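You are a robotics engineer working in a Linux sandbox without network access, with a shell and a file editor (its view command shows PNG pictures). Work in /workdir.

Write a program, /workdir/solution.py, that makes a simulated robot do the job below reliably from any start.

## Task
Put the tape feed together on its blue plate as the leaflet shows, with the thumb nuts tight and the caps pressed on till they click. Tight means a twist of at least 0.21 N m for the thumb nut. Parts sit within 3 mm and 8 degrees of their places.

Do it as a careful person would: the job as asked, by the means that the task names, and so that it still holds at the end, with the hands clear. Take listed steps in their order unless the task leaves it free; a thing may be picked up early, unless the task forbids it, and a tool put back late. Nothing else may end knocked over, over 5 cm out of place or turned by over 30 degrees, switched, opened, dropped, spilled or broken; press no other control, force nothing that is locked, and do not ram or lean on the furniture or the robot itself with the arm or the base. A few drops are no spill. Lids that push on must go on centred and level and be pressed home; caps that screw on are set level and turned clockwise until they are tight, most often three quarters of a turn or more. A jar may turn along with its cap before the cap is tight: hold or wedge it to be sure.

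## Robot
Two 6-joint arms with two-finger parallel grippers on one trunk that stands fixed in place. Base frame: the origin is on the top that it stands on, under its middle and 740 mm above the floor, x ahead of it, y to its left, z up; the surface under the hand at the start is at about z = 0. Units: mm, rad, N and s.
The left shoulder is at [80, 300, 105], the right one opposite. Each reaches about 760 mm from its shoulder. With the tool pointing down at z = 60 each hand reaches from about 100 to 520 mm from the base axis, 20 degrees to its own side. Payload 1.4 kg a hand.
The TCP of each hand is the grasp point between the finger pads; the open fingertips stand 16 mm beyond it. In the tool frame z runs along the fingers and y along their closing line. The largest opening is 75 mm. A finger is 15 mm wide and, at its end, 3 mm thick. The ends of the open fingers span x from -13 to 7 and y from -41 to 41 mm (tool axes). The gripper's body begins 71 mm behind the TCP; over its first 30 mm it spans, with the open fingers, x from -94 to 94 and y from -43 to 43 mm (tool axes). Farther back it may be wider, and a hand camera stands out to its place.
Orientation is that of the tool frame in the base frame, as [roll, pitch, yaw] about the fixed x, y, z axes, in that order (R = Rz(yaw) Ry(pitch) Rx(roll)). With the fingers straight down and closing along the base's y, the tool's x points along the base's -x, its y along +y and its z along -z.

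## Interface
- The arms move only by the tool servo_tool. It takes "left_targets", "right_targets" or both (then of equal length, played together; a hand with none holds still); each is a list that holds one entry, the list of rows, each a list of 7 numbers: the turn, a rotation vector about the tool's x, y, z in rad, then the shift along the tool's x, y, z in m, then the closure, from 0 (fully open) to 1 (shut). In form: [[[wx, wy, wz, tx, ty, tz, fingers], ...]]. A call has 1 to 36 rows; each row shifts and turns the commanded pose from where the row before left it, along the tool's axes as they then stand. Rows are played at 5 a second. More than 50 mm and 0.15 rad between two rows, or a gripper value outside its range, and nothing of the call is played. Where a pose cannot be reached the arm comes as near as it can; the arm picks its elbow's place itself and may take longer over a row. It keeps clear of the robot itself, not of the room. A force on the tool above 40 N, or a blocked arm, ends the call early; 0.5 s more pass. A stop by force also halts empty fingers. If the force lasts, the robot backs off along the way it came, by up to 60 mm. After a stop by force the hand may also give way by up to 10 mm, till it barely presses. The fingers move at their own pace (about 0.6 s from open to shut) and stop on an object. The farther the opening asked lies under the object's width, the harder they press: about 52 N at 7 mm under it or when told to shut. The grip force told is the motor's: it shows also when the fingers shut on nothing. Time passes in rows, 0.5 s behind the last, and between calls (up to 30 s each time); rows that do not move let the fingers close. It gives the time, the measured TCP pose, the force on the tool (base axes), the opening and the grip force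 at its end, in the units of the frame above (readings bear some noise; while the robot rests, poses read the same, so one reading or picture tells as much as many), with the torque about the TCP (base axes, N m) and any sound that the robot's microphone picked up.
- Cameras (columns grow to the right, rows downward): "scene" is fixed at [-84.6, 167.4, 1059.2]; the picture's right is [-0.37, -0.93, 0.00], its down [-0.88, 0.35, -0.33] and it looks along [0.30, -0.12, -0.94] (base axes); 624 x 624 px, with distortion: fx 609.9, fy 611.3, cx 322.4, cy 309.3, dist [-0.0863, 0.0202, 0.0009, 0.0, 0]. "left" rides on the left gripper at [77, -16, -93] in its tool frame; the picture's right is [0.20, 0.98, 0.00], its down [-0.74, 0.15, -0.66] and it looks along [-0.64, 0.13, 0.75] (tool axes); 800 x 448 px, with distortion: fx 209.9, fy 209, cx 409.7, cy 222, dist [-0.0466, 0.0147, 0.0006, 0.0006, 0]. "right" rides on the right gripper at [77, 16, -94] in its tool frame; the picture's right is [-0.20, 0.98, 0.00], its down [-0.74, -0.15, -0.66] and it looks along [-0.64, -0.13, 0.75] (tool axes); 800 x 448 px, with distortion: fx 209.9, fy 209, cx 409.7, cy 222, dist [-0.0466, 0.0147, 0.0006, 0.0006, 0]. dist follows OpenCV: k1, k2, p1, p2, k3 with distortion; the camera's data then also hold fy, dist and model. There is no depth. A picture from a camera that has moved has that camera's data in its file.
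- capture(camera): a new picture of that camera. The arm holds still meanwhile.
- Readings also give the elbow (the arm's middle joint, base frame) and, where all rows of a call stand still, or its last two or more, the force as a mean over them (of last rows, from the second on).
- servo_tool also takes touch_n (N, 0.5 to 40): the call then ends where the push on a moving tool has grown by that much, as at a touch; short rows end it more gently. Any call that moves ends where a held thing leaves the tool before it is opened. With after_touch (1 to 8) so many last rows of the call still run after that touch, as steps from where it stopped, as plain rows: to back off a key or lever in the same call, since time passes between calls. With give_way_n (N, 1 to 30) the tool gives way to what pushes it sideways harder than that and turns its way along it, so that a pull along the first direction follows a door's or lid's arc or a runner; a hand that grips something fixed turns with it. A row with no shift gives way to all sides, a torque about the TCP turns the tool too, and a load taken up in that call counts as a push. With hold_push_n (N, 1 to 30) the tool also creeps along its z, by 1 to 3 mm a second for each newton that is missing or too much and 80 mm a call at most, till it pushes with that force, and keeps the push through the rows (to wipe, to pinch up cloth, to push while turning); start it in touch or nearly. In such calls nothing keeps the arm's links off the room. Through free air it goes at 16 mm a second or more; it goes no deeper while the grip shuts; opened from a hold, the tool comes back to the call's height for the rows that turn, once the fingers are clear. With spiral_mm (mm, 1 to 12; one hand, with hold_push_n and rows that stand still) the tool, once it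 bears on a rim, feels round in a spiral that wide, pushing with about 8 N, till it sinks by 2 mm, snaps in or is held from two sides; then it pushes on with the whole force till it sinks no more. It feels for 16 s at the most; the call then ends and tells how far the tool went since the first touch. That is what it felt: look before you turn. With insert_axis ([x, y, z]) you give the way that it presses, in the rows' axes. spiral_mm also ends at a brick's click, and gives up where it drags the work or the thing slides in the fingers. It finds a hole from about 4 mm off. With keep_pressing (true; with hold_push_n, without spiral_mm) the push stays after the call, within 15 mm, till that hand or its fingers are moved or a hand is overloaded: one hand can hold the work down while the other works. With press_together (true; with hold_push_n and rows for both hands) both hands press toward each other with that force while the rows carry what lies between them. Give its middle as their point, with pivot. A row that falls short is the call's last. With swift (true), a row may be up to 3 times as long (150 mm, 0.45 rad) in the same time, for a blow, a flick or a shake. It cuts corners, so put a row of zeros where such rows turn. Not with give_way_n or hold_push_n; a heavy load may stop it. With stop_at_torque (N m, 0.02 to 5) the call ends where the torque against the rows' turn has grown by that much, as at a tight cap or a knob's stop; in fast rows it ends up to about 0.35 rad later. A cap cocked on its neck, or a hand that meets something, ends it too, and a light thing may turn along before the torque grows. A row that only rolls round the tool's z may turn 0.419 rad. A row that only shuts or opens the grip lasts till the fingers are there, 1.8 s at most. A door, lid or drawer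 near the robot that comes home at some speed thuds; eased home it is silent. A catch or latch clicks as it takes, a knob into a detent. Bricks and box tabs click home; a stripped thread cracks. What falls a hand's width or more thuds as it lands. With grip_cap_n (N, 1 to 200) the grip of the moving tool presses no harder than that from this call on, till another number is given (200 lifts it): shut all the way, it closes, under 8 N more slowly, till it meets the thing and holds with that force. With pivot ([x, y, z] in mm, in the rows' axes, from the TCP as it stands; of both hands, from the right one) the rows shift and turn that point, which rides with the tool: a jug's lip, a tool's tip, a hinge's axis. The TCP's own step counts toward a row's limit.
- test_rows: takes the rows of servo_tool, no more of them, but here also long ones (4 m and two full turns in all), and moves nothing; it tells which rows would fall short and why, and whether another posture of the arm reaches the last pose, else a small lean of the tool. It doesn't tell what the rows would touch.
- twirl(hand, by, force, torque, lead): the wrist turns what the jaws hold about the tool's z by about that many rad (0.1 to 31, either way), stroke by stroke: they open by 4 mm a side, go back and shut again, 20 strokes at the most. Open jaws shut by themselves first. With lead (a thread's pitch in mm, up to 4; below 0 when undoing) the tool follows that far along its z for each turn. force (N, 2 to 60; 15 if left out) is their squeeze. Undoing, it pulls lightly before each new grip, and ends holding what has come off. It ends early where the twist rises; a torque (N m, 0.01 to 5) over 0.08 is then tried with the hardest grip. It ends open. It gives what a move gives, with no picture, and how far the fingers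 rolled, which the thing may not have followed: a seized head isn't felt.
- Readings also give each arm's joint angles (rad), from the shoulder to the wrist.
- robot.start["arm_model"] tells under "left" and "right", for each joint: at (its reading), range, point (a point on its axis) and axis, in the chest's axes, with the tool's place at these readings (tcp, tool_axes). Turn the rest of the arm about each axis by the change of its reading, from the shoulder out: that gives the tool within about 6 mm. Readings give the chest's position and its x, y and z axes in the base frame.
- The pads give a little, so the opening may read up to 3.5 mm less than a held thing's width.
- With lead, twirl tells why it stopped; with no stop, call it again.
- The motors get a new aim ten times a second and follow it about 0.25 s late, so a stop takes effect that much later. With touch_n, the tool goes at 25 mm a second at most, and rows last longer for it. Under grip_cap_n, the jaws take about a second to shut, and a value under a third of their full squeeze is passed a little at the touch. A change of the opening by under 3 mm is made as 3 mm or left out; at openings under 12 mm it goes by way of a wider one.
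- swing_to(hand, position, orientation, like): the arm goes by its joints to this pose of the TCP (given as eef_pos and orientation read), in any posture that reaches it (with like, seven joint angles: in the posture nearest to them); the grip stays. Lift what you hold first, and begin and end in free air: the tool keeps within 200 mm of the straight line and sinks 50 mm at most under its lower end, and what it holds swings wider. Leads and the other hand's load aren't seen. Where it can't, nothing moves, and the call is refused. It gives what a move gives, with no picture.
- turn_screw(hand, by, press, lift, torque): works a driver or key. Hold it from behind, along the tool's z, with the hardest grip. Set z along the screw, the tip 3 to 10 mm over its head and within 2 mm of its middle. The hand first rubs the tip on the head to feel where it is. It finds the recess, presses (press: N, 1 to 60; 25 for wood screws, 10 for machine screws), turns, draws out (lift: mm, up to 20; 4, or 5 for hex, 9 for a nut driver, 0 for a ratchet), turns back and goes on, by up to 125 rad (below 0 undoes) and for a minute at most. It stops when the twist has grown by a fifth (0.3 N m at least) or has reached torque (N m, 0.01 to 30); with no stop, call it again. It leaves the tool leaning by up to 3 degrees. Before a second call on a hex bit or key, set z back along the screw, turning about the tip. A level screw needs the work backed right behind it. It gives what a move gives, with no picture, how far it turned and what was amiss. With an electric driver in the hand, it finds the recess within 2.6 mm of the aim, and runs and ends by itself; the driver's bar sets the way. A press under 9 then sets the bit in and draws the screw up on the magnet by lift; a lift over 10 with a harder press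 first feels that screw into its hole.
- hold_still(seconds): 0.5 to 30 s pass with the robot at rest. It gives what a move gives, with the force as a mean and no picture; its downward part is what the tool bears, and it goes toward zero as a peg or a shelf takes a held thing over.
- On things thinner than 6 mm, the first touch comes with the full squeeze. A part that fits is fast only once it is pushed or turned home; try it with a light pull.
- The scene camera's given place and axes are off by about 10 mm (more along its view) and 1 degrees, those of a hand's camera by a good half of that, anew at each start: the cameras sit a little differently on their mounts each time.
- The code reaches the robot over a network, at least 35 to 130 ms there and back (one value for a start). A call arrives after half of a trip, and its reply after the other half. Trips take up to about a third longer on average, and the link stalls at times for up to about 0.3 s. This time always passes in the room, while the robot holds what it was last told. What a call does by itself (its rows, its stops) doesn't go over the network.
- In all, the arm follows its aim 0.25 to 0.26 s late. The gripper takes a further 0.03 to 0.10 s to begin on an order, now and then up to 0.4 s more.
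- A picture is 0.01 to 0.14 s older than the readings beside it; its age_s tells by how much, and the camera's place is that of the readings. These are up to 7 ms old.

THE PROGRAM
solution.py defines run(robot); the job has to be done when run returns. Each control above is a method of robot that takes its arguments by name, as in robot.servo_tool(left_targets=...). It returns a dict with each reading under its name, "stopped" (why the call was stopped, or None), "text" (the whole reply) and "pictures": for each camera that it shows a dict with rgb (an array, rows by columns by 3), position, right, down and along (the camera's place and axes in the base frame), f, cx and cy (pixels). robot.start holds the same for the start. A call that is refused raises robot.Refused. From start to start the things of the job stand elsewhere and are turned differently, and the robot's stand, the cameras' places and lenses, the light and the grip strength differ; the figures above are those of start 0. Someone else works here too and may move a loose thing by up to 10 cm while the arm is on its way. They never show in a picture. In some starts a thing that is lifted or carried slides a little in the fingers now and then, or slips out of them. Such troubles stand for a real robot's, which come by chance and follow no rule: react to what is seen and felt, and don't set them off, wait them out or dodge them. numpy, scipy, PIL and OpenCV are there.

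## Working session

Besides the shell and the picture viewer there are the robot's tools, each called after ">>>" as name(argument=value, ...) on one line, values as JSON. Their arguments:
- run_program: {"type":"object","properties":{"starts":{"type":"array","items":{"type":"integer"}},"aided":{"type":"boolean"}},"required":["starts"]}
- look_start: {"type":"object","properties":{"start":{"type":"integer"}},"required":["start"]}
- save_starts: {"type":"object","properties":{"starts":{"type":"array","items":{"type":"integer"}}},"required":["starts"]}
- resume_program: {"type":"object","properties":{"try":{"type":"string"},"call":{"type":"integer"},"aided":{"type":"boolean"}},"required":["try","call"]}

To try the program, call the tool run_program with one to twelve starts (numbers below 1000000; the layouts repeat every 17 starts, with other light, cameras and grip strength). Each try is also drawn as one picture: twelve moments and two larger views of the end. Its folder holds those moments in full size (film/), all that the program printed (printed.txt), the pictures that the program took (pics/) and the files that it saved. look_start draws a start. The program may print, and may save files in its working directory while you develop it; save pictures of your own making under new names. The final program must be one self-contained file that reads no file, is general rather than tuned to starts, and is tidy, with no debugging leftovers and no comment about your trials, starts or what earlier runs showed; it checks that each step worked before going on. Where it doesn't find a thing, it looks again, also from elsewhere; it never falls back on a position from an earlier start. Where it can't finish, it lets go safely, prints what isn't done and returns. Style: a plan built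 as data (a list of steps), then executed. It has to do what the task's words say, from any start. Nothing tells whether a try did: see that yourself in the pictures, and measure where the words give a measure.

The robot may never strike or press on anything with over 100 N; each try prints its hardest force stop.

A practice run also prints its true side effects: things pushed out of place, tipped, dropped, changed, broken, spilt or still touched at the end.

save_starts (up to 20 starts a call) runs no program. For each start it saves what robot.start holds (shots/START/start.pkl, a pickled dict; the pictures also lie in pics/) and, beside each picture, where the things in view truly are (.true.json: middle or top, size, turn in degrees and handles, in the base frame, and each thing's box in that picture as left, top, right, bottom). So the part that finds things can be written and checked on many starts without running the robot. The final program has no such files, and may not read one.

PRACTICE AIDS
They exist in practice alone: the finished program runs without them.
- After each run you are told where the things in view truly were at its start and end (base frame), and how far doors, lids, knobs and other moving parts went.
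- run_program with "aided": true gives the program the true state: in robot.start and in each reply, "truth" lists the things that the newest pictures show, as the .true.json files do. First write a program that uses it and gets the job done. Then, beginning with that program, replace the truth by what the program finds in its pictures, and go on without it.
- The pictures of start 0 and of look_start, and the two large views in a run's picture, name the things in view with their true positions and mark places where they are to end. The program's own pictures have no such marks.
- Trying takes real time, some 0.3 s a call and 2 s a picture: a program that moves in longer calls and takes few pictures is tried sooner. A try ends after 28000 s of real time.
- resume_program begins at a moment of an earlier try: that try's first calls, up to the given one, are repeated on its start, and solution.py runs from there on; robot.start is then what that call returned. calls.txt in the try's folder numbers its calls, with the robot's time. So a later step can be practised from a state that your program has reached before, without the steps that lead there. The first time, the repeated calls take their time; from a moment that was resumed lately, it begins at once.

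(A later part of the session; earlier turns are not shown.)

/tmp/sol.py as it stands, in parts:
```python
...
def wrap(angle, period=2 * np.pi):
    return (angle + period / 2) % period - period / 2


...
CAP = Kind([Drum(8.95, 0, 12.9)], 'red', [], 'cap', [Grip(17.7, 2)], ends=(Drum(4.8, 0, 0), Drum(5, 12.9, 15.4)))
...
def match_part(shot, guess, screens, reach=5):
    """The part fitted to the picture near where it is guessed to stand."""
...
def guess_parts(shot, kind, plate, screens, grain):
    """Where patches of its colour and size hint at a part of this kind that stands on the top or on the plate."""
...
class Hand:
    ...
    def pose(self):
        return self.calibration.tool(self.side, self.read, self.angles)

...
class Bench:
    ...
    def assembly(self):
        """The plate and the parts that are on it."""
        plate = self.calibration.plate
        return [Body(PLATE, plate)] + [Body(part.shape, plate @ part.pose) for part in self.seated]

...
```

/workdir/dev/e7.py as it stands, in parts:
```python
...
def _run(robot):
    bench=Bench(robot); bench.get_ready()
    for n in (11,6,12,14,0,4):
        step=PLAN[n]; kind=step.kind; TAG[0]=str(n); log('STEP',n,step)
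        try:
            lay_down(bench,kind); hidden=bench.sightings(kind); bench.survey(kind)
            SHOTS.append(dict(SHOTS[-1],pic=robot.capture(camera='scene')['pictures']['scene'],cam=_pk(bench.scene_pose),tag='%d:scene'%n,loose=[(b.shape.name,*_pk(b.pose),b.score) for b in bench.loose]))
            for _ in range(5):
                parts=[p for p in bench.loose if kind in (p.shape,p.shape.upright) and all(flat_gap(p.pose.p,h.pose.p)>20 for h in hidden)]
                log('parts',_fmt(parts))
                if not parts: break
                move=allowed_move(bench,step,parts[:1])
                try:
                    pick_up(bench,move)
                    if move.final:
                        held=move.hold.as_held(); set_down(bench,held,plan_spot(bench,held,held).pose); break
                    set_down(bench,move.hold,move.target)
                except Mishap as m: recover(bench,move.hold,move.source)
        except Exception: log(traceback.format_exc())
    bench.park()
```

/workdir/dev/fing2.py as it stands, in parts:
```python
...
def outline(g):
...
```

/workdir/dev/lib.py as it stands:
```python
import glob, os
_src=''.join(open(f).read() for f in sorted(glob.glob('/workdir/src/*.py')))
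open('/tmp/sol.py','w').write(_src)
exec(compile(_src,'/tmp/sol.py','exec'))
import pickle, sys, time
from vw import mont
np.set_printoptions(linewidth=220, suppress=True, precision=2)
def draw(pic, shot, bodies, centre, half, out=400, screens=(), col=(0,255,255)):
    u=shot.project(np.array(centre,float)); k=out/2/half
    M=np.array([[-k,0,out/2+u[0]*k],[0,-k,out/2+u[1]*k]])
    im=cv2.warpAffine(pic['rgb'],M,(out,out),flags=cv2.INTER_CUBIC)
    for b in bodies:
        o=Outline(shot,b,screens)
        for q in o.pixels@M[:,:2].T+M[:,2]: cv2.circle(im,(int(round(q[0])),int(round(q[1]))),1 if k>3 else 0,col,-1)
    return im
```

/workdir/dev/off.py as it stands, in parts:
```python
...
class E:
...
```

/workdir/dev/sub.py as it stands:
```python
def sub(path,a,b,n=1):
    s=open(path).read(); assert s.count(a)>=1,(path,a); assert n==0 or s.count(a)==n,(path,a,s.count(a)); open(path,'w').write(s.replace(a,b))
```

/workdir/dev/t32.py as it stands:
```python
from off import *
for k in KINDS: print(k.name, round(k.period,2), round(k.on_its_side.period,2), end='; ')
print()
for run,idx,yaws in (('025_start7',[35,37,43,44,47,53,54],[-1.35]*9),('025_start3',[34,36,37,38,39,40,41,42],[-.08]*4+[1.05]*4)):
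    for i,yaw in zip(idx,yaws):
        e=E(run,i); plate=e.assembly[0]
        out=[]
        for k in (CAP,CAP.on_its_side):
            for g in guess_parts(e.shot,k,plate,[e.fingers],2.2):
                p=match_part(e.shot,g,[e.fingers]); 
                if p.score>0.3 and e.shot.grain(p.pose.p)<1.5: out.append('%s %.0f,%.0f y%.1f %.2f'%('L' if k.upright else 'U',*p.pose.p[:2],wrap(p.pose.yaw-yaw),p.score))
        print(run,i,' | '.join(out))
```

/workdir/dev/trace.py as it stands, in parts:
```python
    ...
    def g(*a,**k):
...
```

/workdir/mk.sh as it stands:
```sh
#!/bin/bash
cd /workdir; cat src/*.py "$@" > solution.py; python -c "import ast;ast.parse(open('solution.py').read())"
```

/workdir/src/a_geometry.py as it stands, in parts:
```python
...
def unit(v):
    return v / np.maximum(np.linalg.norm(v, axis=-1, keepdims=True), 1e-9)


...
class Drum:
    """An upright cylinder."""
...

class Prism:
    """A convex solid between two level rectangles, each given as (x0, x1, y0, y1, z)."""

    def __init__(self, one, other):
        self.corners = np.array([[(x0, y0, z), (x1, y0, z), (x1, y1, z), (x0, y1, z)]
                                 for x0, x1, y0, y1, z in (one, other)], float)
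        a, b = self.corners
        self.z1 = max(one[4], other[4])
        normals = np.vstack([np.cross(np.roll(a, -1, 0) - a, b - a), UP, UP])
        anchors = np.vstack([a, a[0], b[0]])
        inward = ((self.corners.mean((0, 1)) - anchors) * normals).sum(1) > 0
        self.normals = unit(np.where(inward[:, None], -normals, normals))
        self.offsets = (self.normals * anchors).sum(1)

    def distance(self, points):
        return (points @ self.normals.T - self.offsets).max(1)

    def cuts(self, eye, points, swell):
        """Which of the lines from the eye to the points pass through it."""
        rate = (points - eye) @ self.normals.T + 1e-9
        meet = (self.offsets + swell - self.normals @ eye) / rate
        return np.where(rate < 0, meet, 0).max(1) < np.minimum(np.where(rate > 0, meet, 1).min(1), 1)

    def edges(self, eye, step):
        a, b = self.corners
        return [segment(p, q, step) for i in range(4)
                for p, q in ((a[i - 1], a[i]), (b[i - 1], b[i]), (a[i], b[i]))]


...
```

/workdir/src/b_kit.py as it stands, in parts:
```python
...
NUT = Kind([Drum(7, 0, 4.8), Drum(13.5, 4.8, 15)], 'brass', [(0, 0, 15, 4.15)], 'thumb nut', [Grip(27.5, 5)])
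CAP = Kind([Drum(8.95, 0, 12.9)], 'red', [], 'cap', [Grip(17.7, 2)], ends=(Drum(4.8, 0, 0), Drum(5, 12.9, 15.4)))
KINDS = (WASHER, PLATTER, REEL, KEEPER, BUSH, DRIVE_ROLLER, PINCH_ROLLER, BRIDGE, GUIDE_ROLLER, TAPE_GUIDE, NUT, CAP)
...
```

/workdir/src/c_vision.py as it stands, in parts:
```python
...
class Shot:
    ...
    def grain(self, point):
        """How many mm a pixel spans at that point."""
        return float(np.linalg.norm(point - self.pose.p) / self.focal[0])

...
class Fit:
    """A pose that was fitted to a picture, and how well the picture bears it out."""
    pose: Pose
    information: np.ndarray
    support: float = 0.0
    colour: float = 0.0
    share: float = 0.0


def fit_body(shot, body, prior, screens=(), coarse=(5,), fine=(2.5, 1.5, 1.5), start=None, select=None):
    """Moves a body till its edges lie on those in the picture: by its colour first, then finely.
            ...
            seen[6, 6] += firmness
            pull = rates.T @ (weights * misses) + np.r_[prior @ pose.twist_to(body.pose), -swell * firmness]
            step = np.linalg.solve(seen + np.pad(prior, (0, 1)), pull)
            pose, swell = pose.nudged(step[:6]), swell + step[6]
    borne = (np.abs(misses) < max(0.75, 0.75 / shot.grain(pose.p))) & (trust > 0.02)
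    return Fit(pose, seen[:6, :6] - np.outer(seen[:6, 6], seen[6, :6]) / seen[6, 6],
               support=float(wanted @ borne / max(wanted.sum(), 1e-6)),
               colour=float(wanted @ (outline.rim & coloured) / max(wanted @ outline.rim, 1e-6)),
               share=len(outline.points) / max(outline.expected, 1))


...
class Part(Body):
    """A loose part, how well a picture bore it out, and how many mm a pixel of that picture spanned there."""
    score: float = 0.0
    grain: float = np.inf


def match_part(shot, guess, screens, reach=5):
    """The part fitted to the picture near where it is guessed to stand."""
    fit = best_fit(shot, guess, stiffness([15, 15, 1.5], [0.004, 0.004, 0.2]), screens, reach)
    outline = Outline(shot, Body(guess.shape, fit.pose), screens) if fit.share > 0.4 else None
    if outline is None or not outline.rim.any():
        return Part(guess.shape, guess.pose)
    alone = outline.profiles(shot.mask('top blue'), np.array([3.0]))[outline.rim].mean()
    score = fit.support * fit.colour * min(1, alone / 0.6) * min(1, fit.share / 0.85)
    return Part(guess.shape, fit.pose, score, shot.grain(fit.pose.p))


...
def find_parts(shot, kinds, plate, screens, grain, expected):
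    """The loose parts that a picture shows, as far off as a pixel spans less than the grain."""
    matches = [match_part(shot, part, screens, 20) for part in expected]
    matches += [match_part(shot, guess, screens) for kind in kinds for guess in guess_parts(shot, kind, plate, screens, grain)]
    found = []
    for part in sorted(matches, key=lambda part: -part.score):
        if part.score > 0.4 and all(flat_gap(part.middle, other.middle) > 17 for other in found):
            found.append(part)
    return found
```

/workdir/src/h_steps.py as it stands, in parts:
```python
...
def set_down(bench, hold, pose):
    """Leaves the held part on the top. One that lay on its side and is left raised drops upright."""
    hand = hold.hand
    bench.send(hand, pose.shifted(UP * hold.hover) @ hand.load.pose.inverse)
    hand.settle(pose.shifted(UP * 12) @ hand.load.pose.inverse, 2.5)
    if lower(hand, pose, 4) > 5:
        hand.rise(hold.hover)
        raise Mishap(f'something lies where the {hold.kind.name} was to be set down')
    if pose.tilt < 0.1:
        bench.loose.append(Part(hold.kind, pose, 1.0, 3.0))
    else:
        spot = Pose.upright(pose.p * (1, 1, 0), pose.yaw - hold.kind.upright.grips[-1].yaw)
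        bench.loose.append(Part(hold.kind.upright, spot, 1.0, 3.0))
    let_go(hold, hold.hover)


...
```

View /workdir/v/a.png

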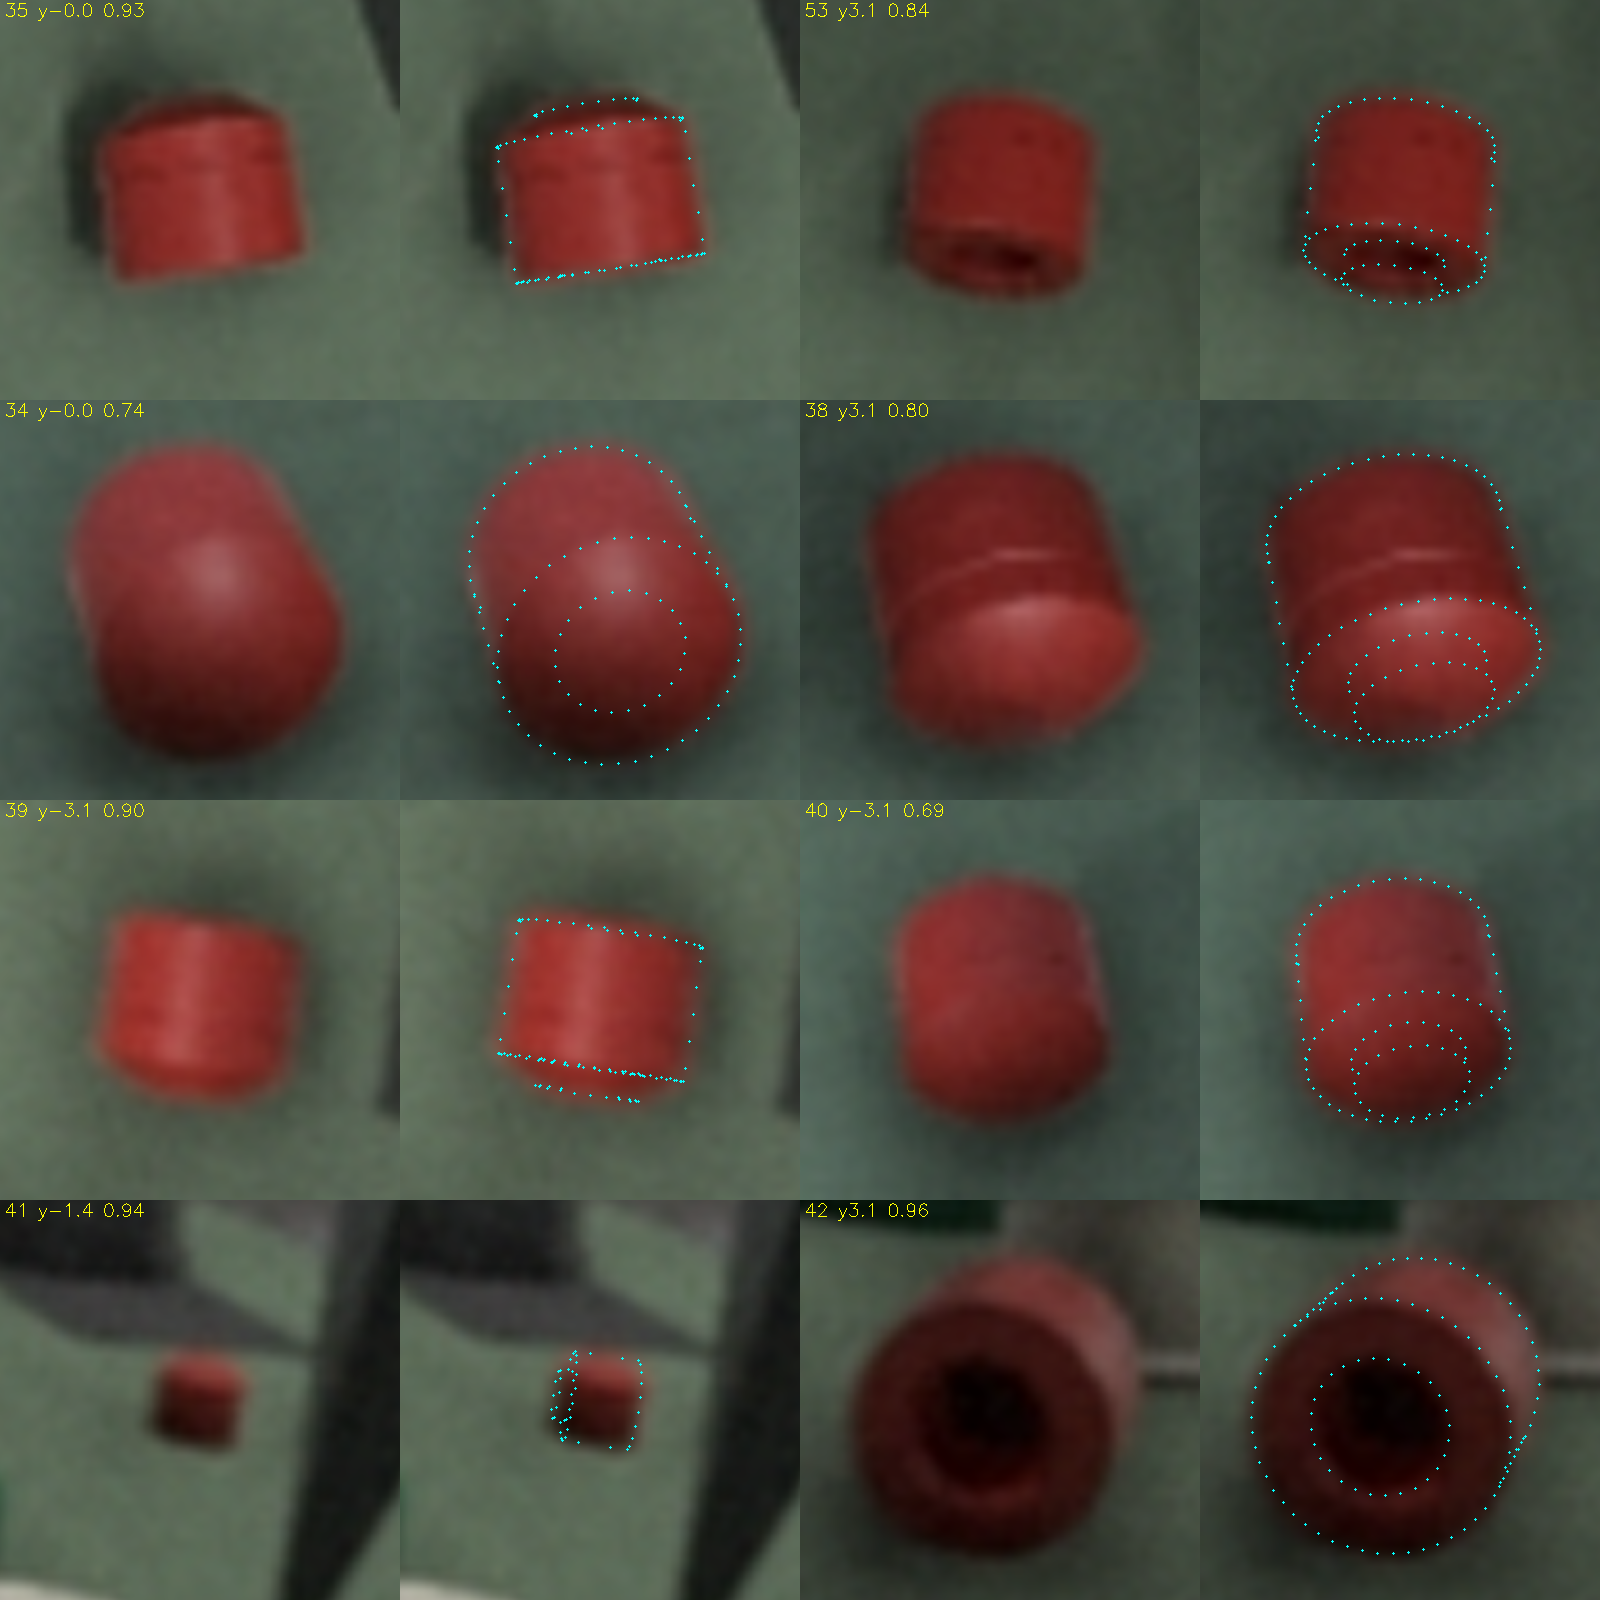

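```bash
cd /workdir && cat > /tmp/p.py <<'E'
import sys; sys.path.insert(0,'dev')
from sub import sub
sub('src/a_geometry.py','''class Prism:
''','''class Dome(Drum):
    """Stands for a low dome, which shows edges only from the side."""

    def edges(self, eye, step):
        return super().edges(eye, step) if abs(unit(eye)[2]) < 0.3 else []


class Prism:
''')
sub('src/b_kit.py',"Drum(5, 12.9, 15.4)","Dome(5, 12.9, 15.4)")
sub('src/c_vision.py','''    share: float = 0.0

''','''    share: float = 0.0
    detail: float = 0.0

''')
sub('src/c_vision.py','''               share=len(outline.points) / max(outline.expected, 1))
''','''               share=len(outline.points) / max(outline.expected, 1),
               detail=float(wanted @ (borne & ~outline.rim) / max(wanted.sum(), 1e-6)))
''')
sub('src/c_vision.py','''    """A loose part, how well a picture bore it out, and how many mm a pixel of that picture spanned there."""
    score: float = 0.0
    grain: float = np.inf
''','''    """A loose part, how well a picture bore it out, how many mm a pixel spanned, and how much of it is inner detail."""
    score: float = 0.0
    grain: float = np.inf
    detail: float = 0.0
''')
sub('src/c_vision.py',"score, shot.grain(fit.pose.p))","score, shot.grain(fit.pose.p), fit.detail)")
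sub('src/c_vision.py',"key=lambda part: -part.score):","key=lambda part: -part.score * (1 + part.detail / 2)):")
sub('dev/t32.py',"p.score))","p.score*(1+p.detail/2)))")
E
python /tmp/p.py; python dev/t32.py | cut -c1-150; cat dev/t31.py
```

```text
brake washer 3.14 3.14; platter 3.14 6.28; reel 3.14 3.14; keeper 3.14 6.28; bush 3.14 3.14; drive roller 3.14 3.14; pinch roller 3.14 3.14; bridge 3.
025_start7 35 U 369,-306 y1.3 0.72 | U 568,-183 y1.4 0.90 | L 371,-306 y1.6 0.41 | L 370,-306 y-1.5 0.50 | L 369,-304 y3.1 0.92 | L 369,-304 y-0.0 0.9
025_start7 37 U 370,-311 y1.3 0.67 | L 562,-193 y-2.5 0.46 | L 562,-192 y0.7 0.59 | L 369,-311 y1.7 0.46 | L 370,-311 y-1.6 0.65 | L 370,-310 y3.1 0.7
025_start7 43 U 372,-306 y1.3 0.54 | L 371,-307 y1.7 0.62 | L 371,-307 y-1.5 0.64 | L 371,-307 y3.0 0.63 | L 372,-306 y-0.0 1.00
025_start7 44 U 381,-306 y1.4 0.70 | L 373,-307 y-3.0 0.41 | L 370,-306 y0.0 0.94 | L 379,-306 y-1.6 0.51 | L 378,-306 y1.6 0.52
025_start7 47 U 378,-304 y1.4 0.31 | L 376,-305 y-1.4 0.44 | L 372,-308 y-2.8 0.36
025_start7 53 U 368,-308 y1.4 0.69 | U 567,-188 y1.4 1.08 | L 368,-307 y3.1 1.05 | L 368,-307 y-0.0 0.79 | L 567,-188 y1.5 0.60 | L 567,-188 y-1.6 0.7
025_start7 54 U 567,-190 y1.3 1.08 | U 371,-312 y1.4 0.62 | L 565,-191 y1.6 0.77 | L 565,-191 y-1.5 0.82 | L 564,-191 y-2.7 0.53 | L 563,-191 y0.4 0.5
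025_start3 34 U 362,-326 y0.1 0.57 | L 357,-325 y-0.0 0.83 | L 357,-325 y3.1 0.98 | L 359,-326 y1.9 0.63 | L 358,-326 y-1.2 0.66
025_start3 36 U 359,-326 y0.1 0.60 | L 355,-325 y-0.0 0.78 | L 355,-325 y3.1 1.04 | L 357,-326 y1.9 0.57 | L 356,-326 y-1.2 0.55
025_start3 37 U 355,-326 y0.1 0.75 | L 354,-326 y0.0 0.87 | L 354,-326 y-3.1 1.08
025_start3 38 U 356,-325 y0.1 0.64 | L 354,-325 y-0.0 0.88 | L 354,-325 y3.1 1.08
025_start3 39 U 215,73 y-1.0 0.76 | L 215,73 y1.6 0.55 | L 215,73 y-1.5 0.47 | L 215,74 y-3.1 1.07 | L 215,74 y0.0 0.38
025_start3 40 U 216,76 y-1.1 0.86 | L 215,74 y0.0 0.71 | L 215,74 y-3.1 0.83
025_start3 41 U 214,70 y-1.1 0.52 | L 214,73 y0.0 1.09 | L 214,72 y-3.1 0.97 | L 214,71 y-1.9 0.60 | L 214,73 y1.3 0.61
025_start3 42 U 213,67 y-1.0 0.49 | L 215,74 y-0.0 1.02 | L 214,72 y3.1 1.21 | L 215,74 y1.4 0.53 | L 215,72 y-1.8 0.56
# offline planner over all layouts, from stored runs (calibration, leaflet) and the parts seen at the first step
from off import *
import off
pick={}
for d in sorted(glob.glob('runs/02[0-9]_*/shots.pkl')+glob.glob('runs/016*/shots.pkl')): pick[int(d.split('start')[1].split('/')[0])%17]=d.split('/')[1]
for k in map(int,sys.argv[1:]) if sys.argv[1:] else sorted(pick):
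    run=pick[k]; L=load(run); i=[j for j,x in enumerate(L) if x['tag']!='cal'][0]
    try: b=bench_of(run,i)
    except Exception as e: print(k,run,e); continue
    off._C.clear(); t0=time.time(); out=[]
    for step in PLAN:
        for n in range(3):
            parts=b.sightings(step.kind,.5); m=plan_move(b,step,parts) if parts else None
            if m is None: out.append('%s %s'%('NOPLAN' if parts else 'unseen',step.kind.name)+str([p.pose.p[:2].round().tolist() for p in parts])); break
            b.loose.remove(m.part); b.out=[m.hold.hand]; g=m.hold.grip
            if m.cost>3 or not m.final: out.append('%s%s%s %s c%.1f l%.2f g%d%s'%('' if m.final else 'RELAY ',step.kind.name,m.part.pose.p[:2].round().astype(int).tolist(),m.hold.hand.side[0],m.cost,m.hold.lean,g.width,'b'*bool(g.back)+'k'*bool(g.skew)+'s'*bool(g.slant)+'t'*(g.spare<20)))
            if m.final: break
            b.loose.append(Part(step.kind,m.target,1,1))
        b.seated.append(Body(step.kind,step.place))
    print(k,'%.0fs'%(time.time()-t0),'; '.join(out),flush=True)
```

```bash
cd /workdir && cat > dev/t32.py <<'E'
from off import *
import off
for r in (3.4,3.8,4.2,4.8,5.3):
  K=replace(CAP,ends=(Drum(r,0,0),Dome(5,12.9,15.4))).on_its_side; out=[]
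  for run,idx,yaws in (('025_start7',[35,37,43,44,53,54],[-1.35]*9),('025_start3',[34,36,37,38,39,40,41,42],[3.06]*4+[-2.09]*4)):
    for i,yaw in zip(idx,yaws):
        e=E(run,i); plate=e.assembly[0]
        ps=[match_part(e.shot,g,[e.fingers]) for g in guess_parts(e.shot,K,plate,[e.fingers],1.5) if g.pose.p[0]<400]
        f=lambda c:max([p.score*(1+p.detail/2) for p in ps if c(abs(wrap(p.pose.yaw-yaw)))],default=0)
        out.append('%+.2f'%(f(lambda d:d<.3)-f(lambda d:d>.3)))
  print(r,*out)
E
python dev/t32.py
```

```text
3.4 +0.06 +0.40 +0.32 +0.43 -0.17 -0.18 +0.25 +0.24 +0.16 +0.14 +0.48 +0.14 -0.14 -0.10
3.8 +0.05 +0.39 +0.32 +0.38 -0.21 -0.22 +0.23 +0.25 +0.23 +0.24 +0.51 +0.12 -0.10 -0.11
4.2 +0.06 +0.38 +0.35 +0.41 -0.23 -0.21 +0.18 +0.32 +0.23 +0.21 +0.57 +0.17 +0.09 +0.07
4.8 +0.06 +0.36 +0.37 +0.42 -0.25 -0.26 +0.15 +0.26 +0.22 +0.20 +0.52 +0.12 -0.12 +0.19
5.3 +0.06 +0.35 +0.37 +0.27 -0.19 -0.27 +0.21 +0.35 +0.21 +0.19 +0.52 +0.19 -0.02 +0.12
```

```bash
cd /workdir && sed -i 's/Drum(4.8, 0, 0)/Drum(4.2, 0, 0)/' src/b_kit.py && sed -i 's/for n in (11,6,12,14,0,4):/for n in (11,12,11):/' dev/e7.py && ./mk.sh dev/trace.py dev/e7.py
```

```text
(no output)
```

>>> run_program(starts=[1,10])

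```text
start 1: the program ran to its end; ended at 309 s after 210 calls; force stops 0; side effects: none; picture: runs/026_start1/film.png
truly, at the start (base frame, mm): brake washer middle [212.0, 48.0, 4.0], turned 107.0 degrees; reel platter middle [175.0, 294.0, 12.0], turned 14.0 degrees; small tape reel middle [481.0, 192.0, 10.0], turned -105.0 degrees; keeper disc middle [389.0, 337.0, 8.0], turned 126.0 degrees; roller bush middle [292.0, -199.0, 5.0], turned 5.0 degrees; roller bush middle [357.0, -321.0, 5.0], turned 95.0 degrees; drive roller middle [489.0, -126.0, 11.0], turned 115.0 degrees; pinch roller middle [221.0, -284.0, 11.0], turned -52.0 degrees; roller bridge middle [540.0, -316.0, 5.0], turned -130.0 degrees; guide roller middle [118.0, 36.0, 12.0], turned -12.0 degrees; guide roller middle [437.0, -205.0, 12.0], turned -166.0 degrees; tape guide middle [238.0, -102.0, 20.0], turned 52.0 degrees; thumb nut middle [280.0, 359.0, 8.0], turned -15.0 degrees; thumb nut middle [142.0, -87.0, 8.0], turned -178.0 degrees; thumb nut middle [155.0, -176.0, 8.0], turned -5.0 degrees; post cap middle [113.0, -38.0, 8.0], turned 72.0 degrees
truly, at the end (base frame, mm): brake washer middle [212.0, 48.0, 4.0], turned 107.0 degrees; reel platter middle [175.0, 294.0, 12.0], turned 14.0 degrees; small tape reel middle [481.0, 192.0, 10.0], turned -105.0 degrees; keeper disc middle [389.0, 337.0, 8.0], turned 126.0 degrees; roller bush middle [292.0, -199.0, 5.0], turned 5.0 degrees; roller bush middle [357.0, -321.0, 5.0], turned 95.0 degrees; drive roller middle [489.0, -126.0, 11.0], turned 115.0 degrees; pinch roller middle [221.0, -284.0, 11.0], turned -52.0 degrees; roller bridge middle [540.0, -316.0, 5.0], turned -130.0 degrees; guide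 roller middle [118.0, 36.0, 12.0], turned -12.0 degrees; guide roller middle [437.0, -205.0, 12.0], turned -166.0 degrees; tape guide middle [214.0, -34.0, 20.0], turned 147.0 degrees; thumb nut middle [280.0, 359.0, 8.0], turned -15.0 degrees; thumb nut middle [142.0, -87.0, 8.0], turned -178.0 degrees; thumb nut middle [155.0, -176.0, 8.0], turned -5.0 degrees; post cap middle [113.0, -38.0, 8.0], turned 72.0 degrees

start 10: the program ran to its end; ended at 246 s after 162 calls; force stops 0; side effects: none; picture: runs/026_start10/film.png
truly, at the start (base frame, mm): brake washer middle [218.0, 172.0, 4.0], turned 10.0 degrees; reel platter middle [315.0, 200.0, 12.0], turned -107.0 degrees; small tape reel middle [172.0, 96.0, 10.0], turned 177.0 degrees; keeper disc middle [466.0, 282.0, 8.0], turned 127.0 degrees; roller bush middle [286.0, -323.0, 5.0], turned 32.0 degrees; roller bush middle [520.0, -329.0, 5.0], turned -122.0 degrees; drive roller middle [288.0, -183.0, 11.0], turned 23.0 degrees; pinch roller middle [491.0, 7.0, 11.0], turned 104.0 degrees; roller bridge middle [513.0, -243.0, 5.0], turned -104.0 degrees; guide roller middle [184.0, 14.0, 12.0], turned -121.0 degrees; guide roller middle [501.0, -149.0, 12.0], turned -1.0 degrees; tape guide middle [637.0, -195.0, 20.0], turned 84.0 degrees; thumb nut middle [261.0, 324.0, 8.0], turned -94.0 degrees; thumb nut middle [481.0, 168.0, 8.0], turned 17.0 degrees; thumb nut middle [362.0, -206.0, 8.0], turned -100.0 degrees; post cap middle [381.0, -295.0, 8.0], turned 77.0 degrees
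truly, at the end (base frame, mm): brake washer middle [218.0, 172.0, 4.0], turned 10.0 degrees; reel platter middle [315.0, 200.0, 12.0], turned -107.0 degrees; small tape reel middle [172.0, 96.0, 10.0], turned 177.0 degrees; keeper disc middle [466.0, 282.0, 8.0], turned 127.0 degrees; roller bush middle [286.0, -323.0, 5.0], turned 32.0 degrees; roller bush middle [520.0, -329.0, 5.0], turned -122.0 degrees; drive roller middle [288.0, -183.0, 11.0], turned 23.0 degrees; pinch roller middle [491.0, 7.0, 11.0], turned 104.0 degrees; roller bridge middle [513.0, -243.0, 5.0], turned -104.0 degrees; guide roller middle [184.0, 14.0, 12.0], turned -121.0 degrees; guide roller middle [501.0, -149.0, 12.0], turned -1.0 degrees; tape guide middle [637.0, -195.0, 20.0], turned 84.0 degrees; thumb nut middle [261.0, 324.0, 8.0], turned -94.0 degrees; thumb nut middle [481.0, 168.0, 8.0], turned 17.0 degrees; thumb nut middle [362.0, -206.0, 8.0], turned -100.0 degrees; post cap middle [141.0, -29.0, 8.0], turned 151.0 degrees
```

```bash
cd /workdir && for s in 1 10; do grep -v '  fit \|      \. \|shot ' runs/026_start$s/log.txt | cut -c1-180 | sed -n '5,200p' | grep -v 'survey\|recover ->\|pick_up -> \|set_down ->\|take_in\|^  '; grep -v '  fit \|      \. \|shot \|take_in\|survey\|recover ->\|pick_up -> \|set_down ->\|^  File\|^    [a-z~]' runs/026_start$s/log.txt | cut -c1-180 | sed -n '3,200p'; done
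```

```text
ValueError: min() iterable argument is empty

    86 leaflet [178.7   0.8   0.2] yaw -0.00
    86 STEP 11 tape guide on the pins
    86 lay cost 2.8 right lean 0.70 grip(56.4,0) from [239.3 -94.4  -0. ] yaw -0.62 score 0.94 to [ 340.  -250.     8.6] yaw -0.04 final False
   107    take_hold off [ 2.8  0.4 -0.5] op 55.4 44.3
   123    lower -> 1.68
   130 parts [tape guide on its side [ 339.8 -248.    -0.2] yaw 1.52 sc 0.77 gr 1.94]
   130    allowed_move -> cost 4.9 right lean 0.57 grip(56.4,0,LYING) from [ 339.8 -248.    -0.2] yaw 1.52 score 0.77 to [190.  -25.   11.5] yaw 1.13 final False
   146    take_hold off [ 0.2 -0.6 -1. ] op 55.4 44.8
   160    lower -> 3.87
   163 parts [tape guide [190. -25.   0.] yaw -0.44 sc 1.00 gr 3.00]
   163    allowed_move -> cost 1.1 right lean 0.00 grip(18,0) from [190. -25.   0.] yaw -0.44 score 1.00 to [366.1 -31.8  12. ] yaw 0.04 final True
   178    take_hold off [0.5 0.  0.7] op 17.6 41.9
   191    lower -> -0.21
   193 STEP 12 cap on the far guide post
   193 lay cost 2.7 right lean 0.57 grip(17.7,0) from [ 473.5 -238.7   -0.1] yaw -1.74 score 0.97 to [ 340.  -125.     8.5] yaw 0.56 final False
   208    take_hold off [0.9 0.9 0.5] op 16.9 42.9
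   221    lower -> -0.18
   229 parts [cap on its side [ 331.6 -137.6   -0.1] yaw -1.00 sc 0.89 gr 1.90]
   229    allowed_move -> cost 3.8 right lean 0.57 grip(17.7,0,LYING) from [ 331.6 -137.6   -0.1] yaw -1.00 score 0.89 to [265.  -75.    6.2] yaw 0.56 final False
   238    pick_up !! Mishap('the cap on its side is not where it was seen before')
   240 parts [cap on its side [ 331.2 -133.3    0.4] yaw -2.58 sc 0.98 gr 0.92]
   240    allowed_move -> cost 2.8 right lean 0.70 grip(17.7,0,LYING) from [ 331.2 -133.3    0.4] yaw -2.58 score 0.98 to [ 340.  -225.     6.2] yaw 2.05 final False
   255    take_hold off [ 0.9 -0.9  0.7] op 16.8 48.9
   272    lower -> 2.88
   274 parts [cap [ 340. -225.    0.] yaw 2.05 sc 1.00 gr 3.00]
   274    allowed_move -> cost 1.3 right lean 0.36 grip(17.7,0) from [ 340. -225.    0.] yaw 0.26 score 1.00 to [406.8  74.8  45. ] yaw 0.82 final True
   289    take_hold off [ 4.6  0.3 -0.7] op 17.1 40.2
   301    lower -> -0.52
   304 STEP 11 tape guide on the pins
   304 Traceback (most recent call last):
ValueError: min() iterable argument is empty

   309 END
AttributeError: 'NoneType' object has no attribute 'hold'

AttributeError: 'NoneType' object has no attribute 'hold'

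    86 leaflet [182.6  34.    0.1] yaw 0.03
    86 STEP 11 tape guide on the pins
    86 lay None
    86 Traceback (most recent call last):
                                ^^^^^^^^^
AttributeError: 'NoneType' object has no attribute 'hold'

    86 STEP 12 cap on the far guide post
    86 lay cost 2.4 right lean 0.57 grip(17.7,0) from [ 378.9 -295.7   -0.1] yaw -1.34 score 0.98 to [215.  -50.    8.5] yaw 1.02 final False
   103    take_hold off [ 0.2 -1.2  0.2] op 16.8 46.7
   119    lower -> -0.42
   128 parts [cap [209.4 -63.   -0.1] yaw 0.00 sc 0.79 gr 1.82]
   128    allowed_move -> cost 1.5 left lean 0.12 grip(17.7,0) from [209.4 -63.   -0.1] yaw -1.18 score 0.79 to [407.9  10.   45. ] yaw -0.69 final True
   146    take_hold off [3.4 0.5 1.7] op 19.8 52.3
   147    pick_up !! Mishap('the cap does not sit in the fingers as it should')
   158    lower -> 1.19
   160 parts [cap [240.  50.   0.] yaw -0.95 sc 1.00 gr 3.00]
   160    allowed_move -> cost 0.8 left lean 0.12 grip(17.7,0) from [240.  50.   0.] yaw -0.95 score 1.00 to [407.9  10.   45. ] yaw -0.69 final True
   162    pick_up !! Mishap('the cap is not where it was seen before')
   164 parts [cap on its side [239.3  52.6   0.7] yaw 1.28 sc 0.81 gr 0.83]
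   164    allowed_move -> cost 3.7 left lean 0.70 grip(17.7,0,LYING) from [239.3  52.6   0.7] yaw 1.28 score 0.81 to [390.  225.    6.2] yaw -1.74 final False
   170    pick_up !! Mishap('the cap on its side is not where it was seen before')
   172 parts [cap on its side [237.6  50.    0.3] yaw -1.90 sc 0.98 gr 0.79]
   179    allowed_move -> cost 3.8 right lean 0.70 grip(17.7,0,LYING) from [237.6  50.    0.3] yaw -1.90 score 0.98 to [165.  -50.    6.2] yaw 2.96 final False
   194    take_hold off [-1.2  0.1  0.2] op 16.8 47.3
   210    lower -> 3.88
   212 parts [cap [165. -50.   0.] yaw 2.96 sc 1.00 gr 3.00]
   212    allowed_move -> cost 0.9 right lean 0.24 grip(17.7,0) from [165. -50.   0.] yaw 1.17 score 1.00 to [407.9  10.   45. ] yaw 0.73 final True
   227    take_hold off [ 3.4  0.7 -0.1] op 17.2 38.4
   237    lower -> -0.42
   239 STEP 11 tape guide on the pins
   239 lay None
   239 Traceback (most recent call last):
                                ^^^^^^^^^
AttributeError: 'NoneType' object has no attribute 'hold'

   246 END
```

```bash
cd /workdir && sed -i 's/if lower(hand, pose, 4) > 5:/if lower(hand, pose, 4) > 7:/' src/h_steps.py && ./mk.sh dev/trace.py && rm -rf old/src_run027 && cp -r src old/src_run027
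```

```text
(no output)
```

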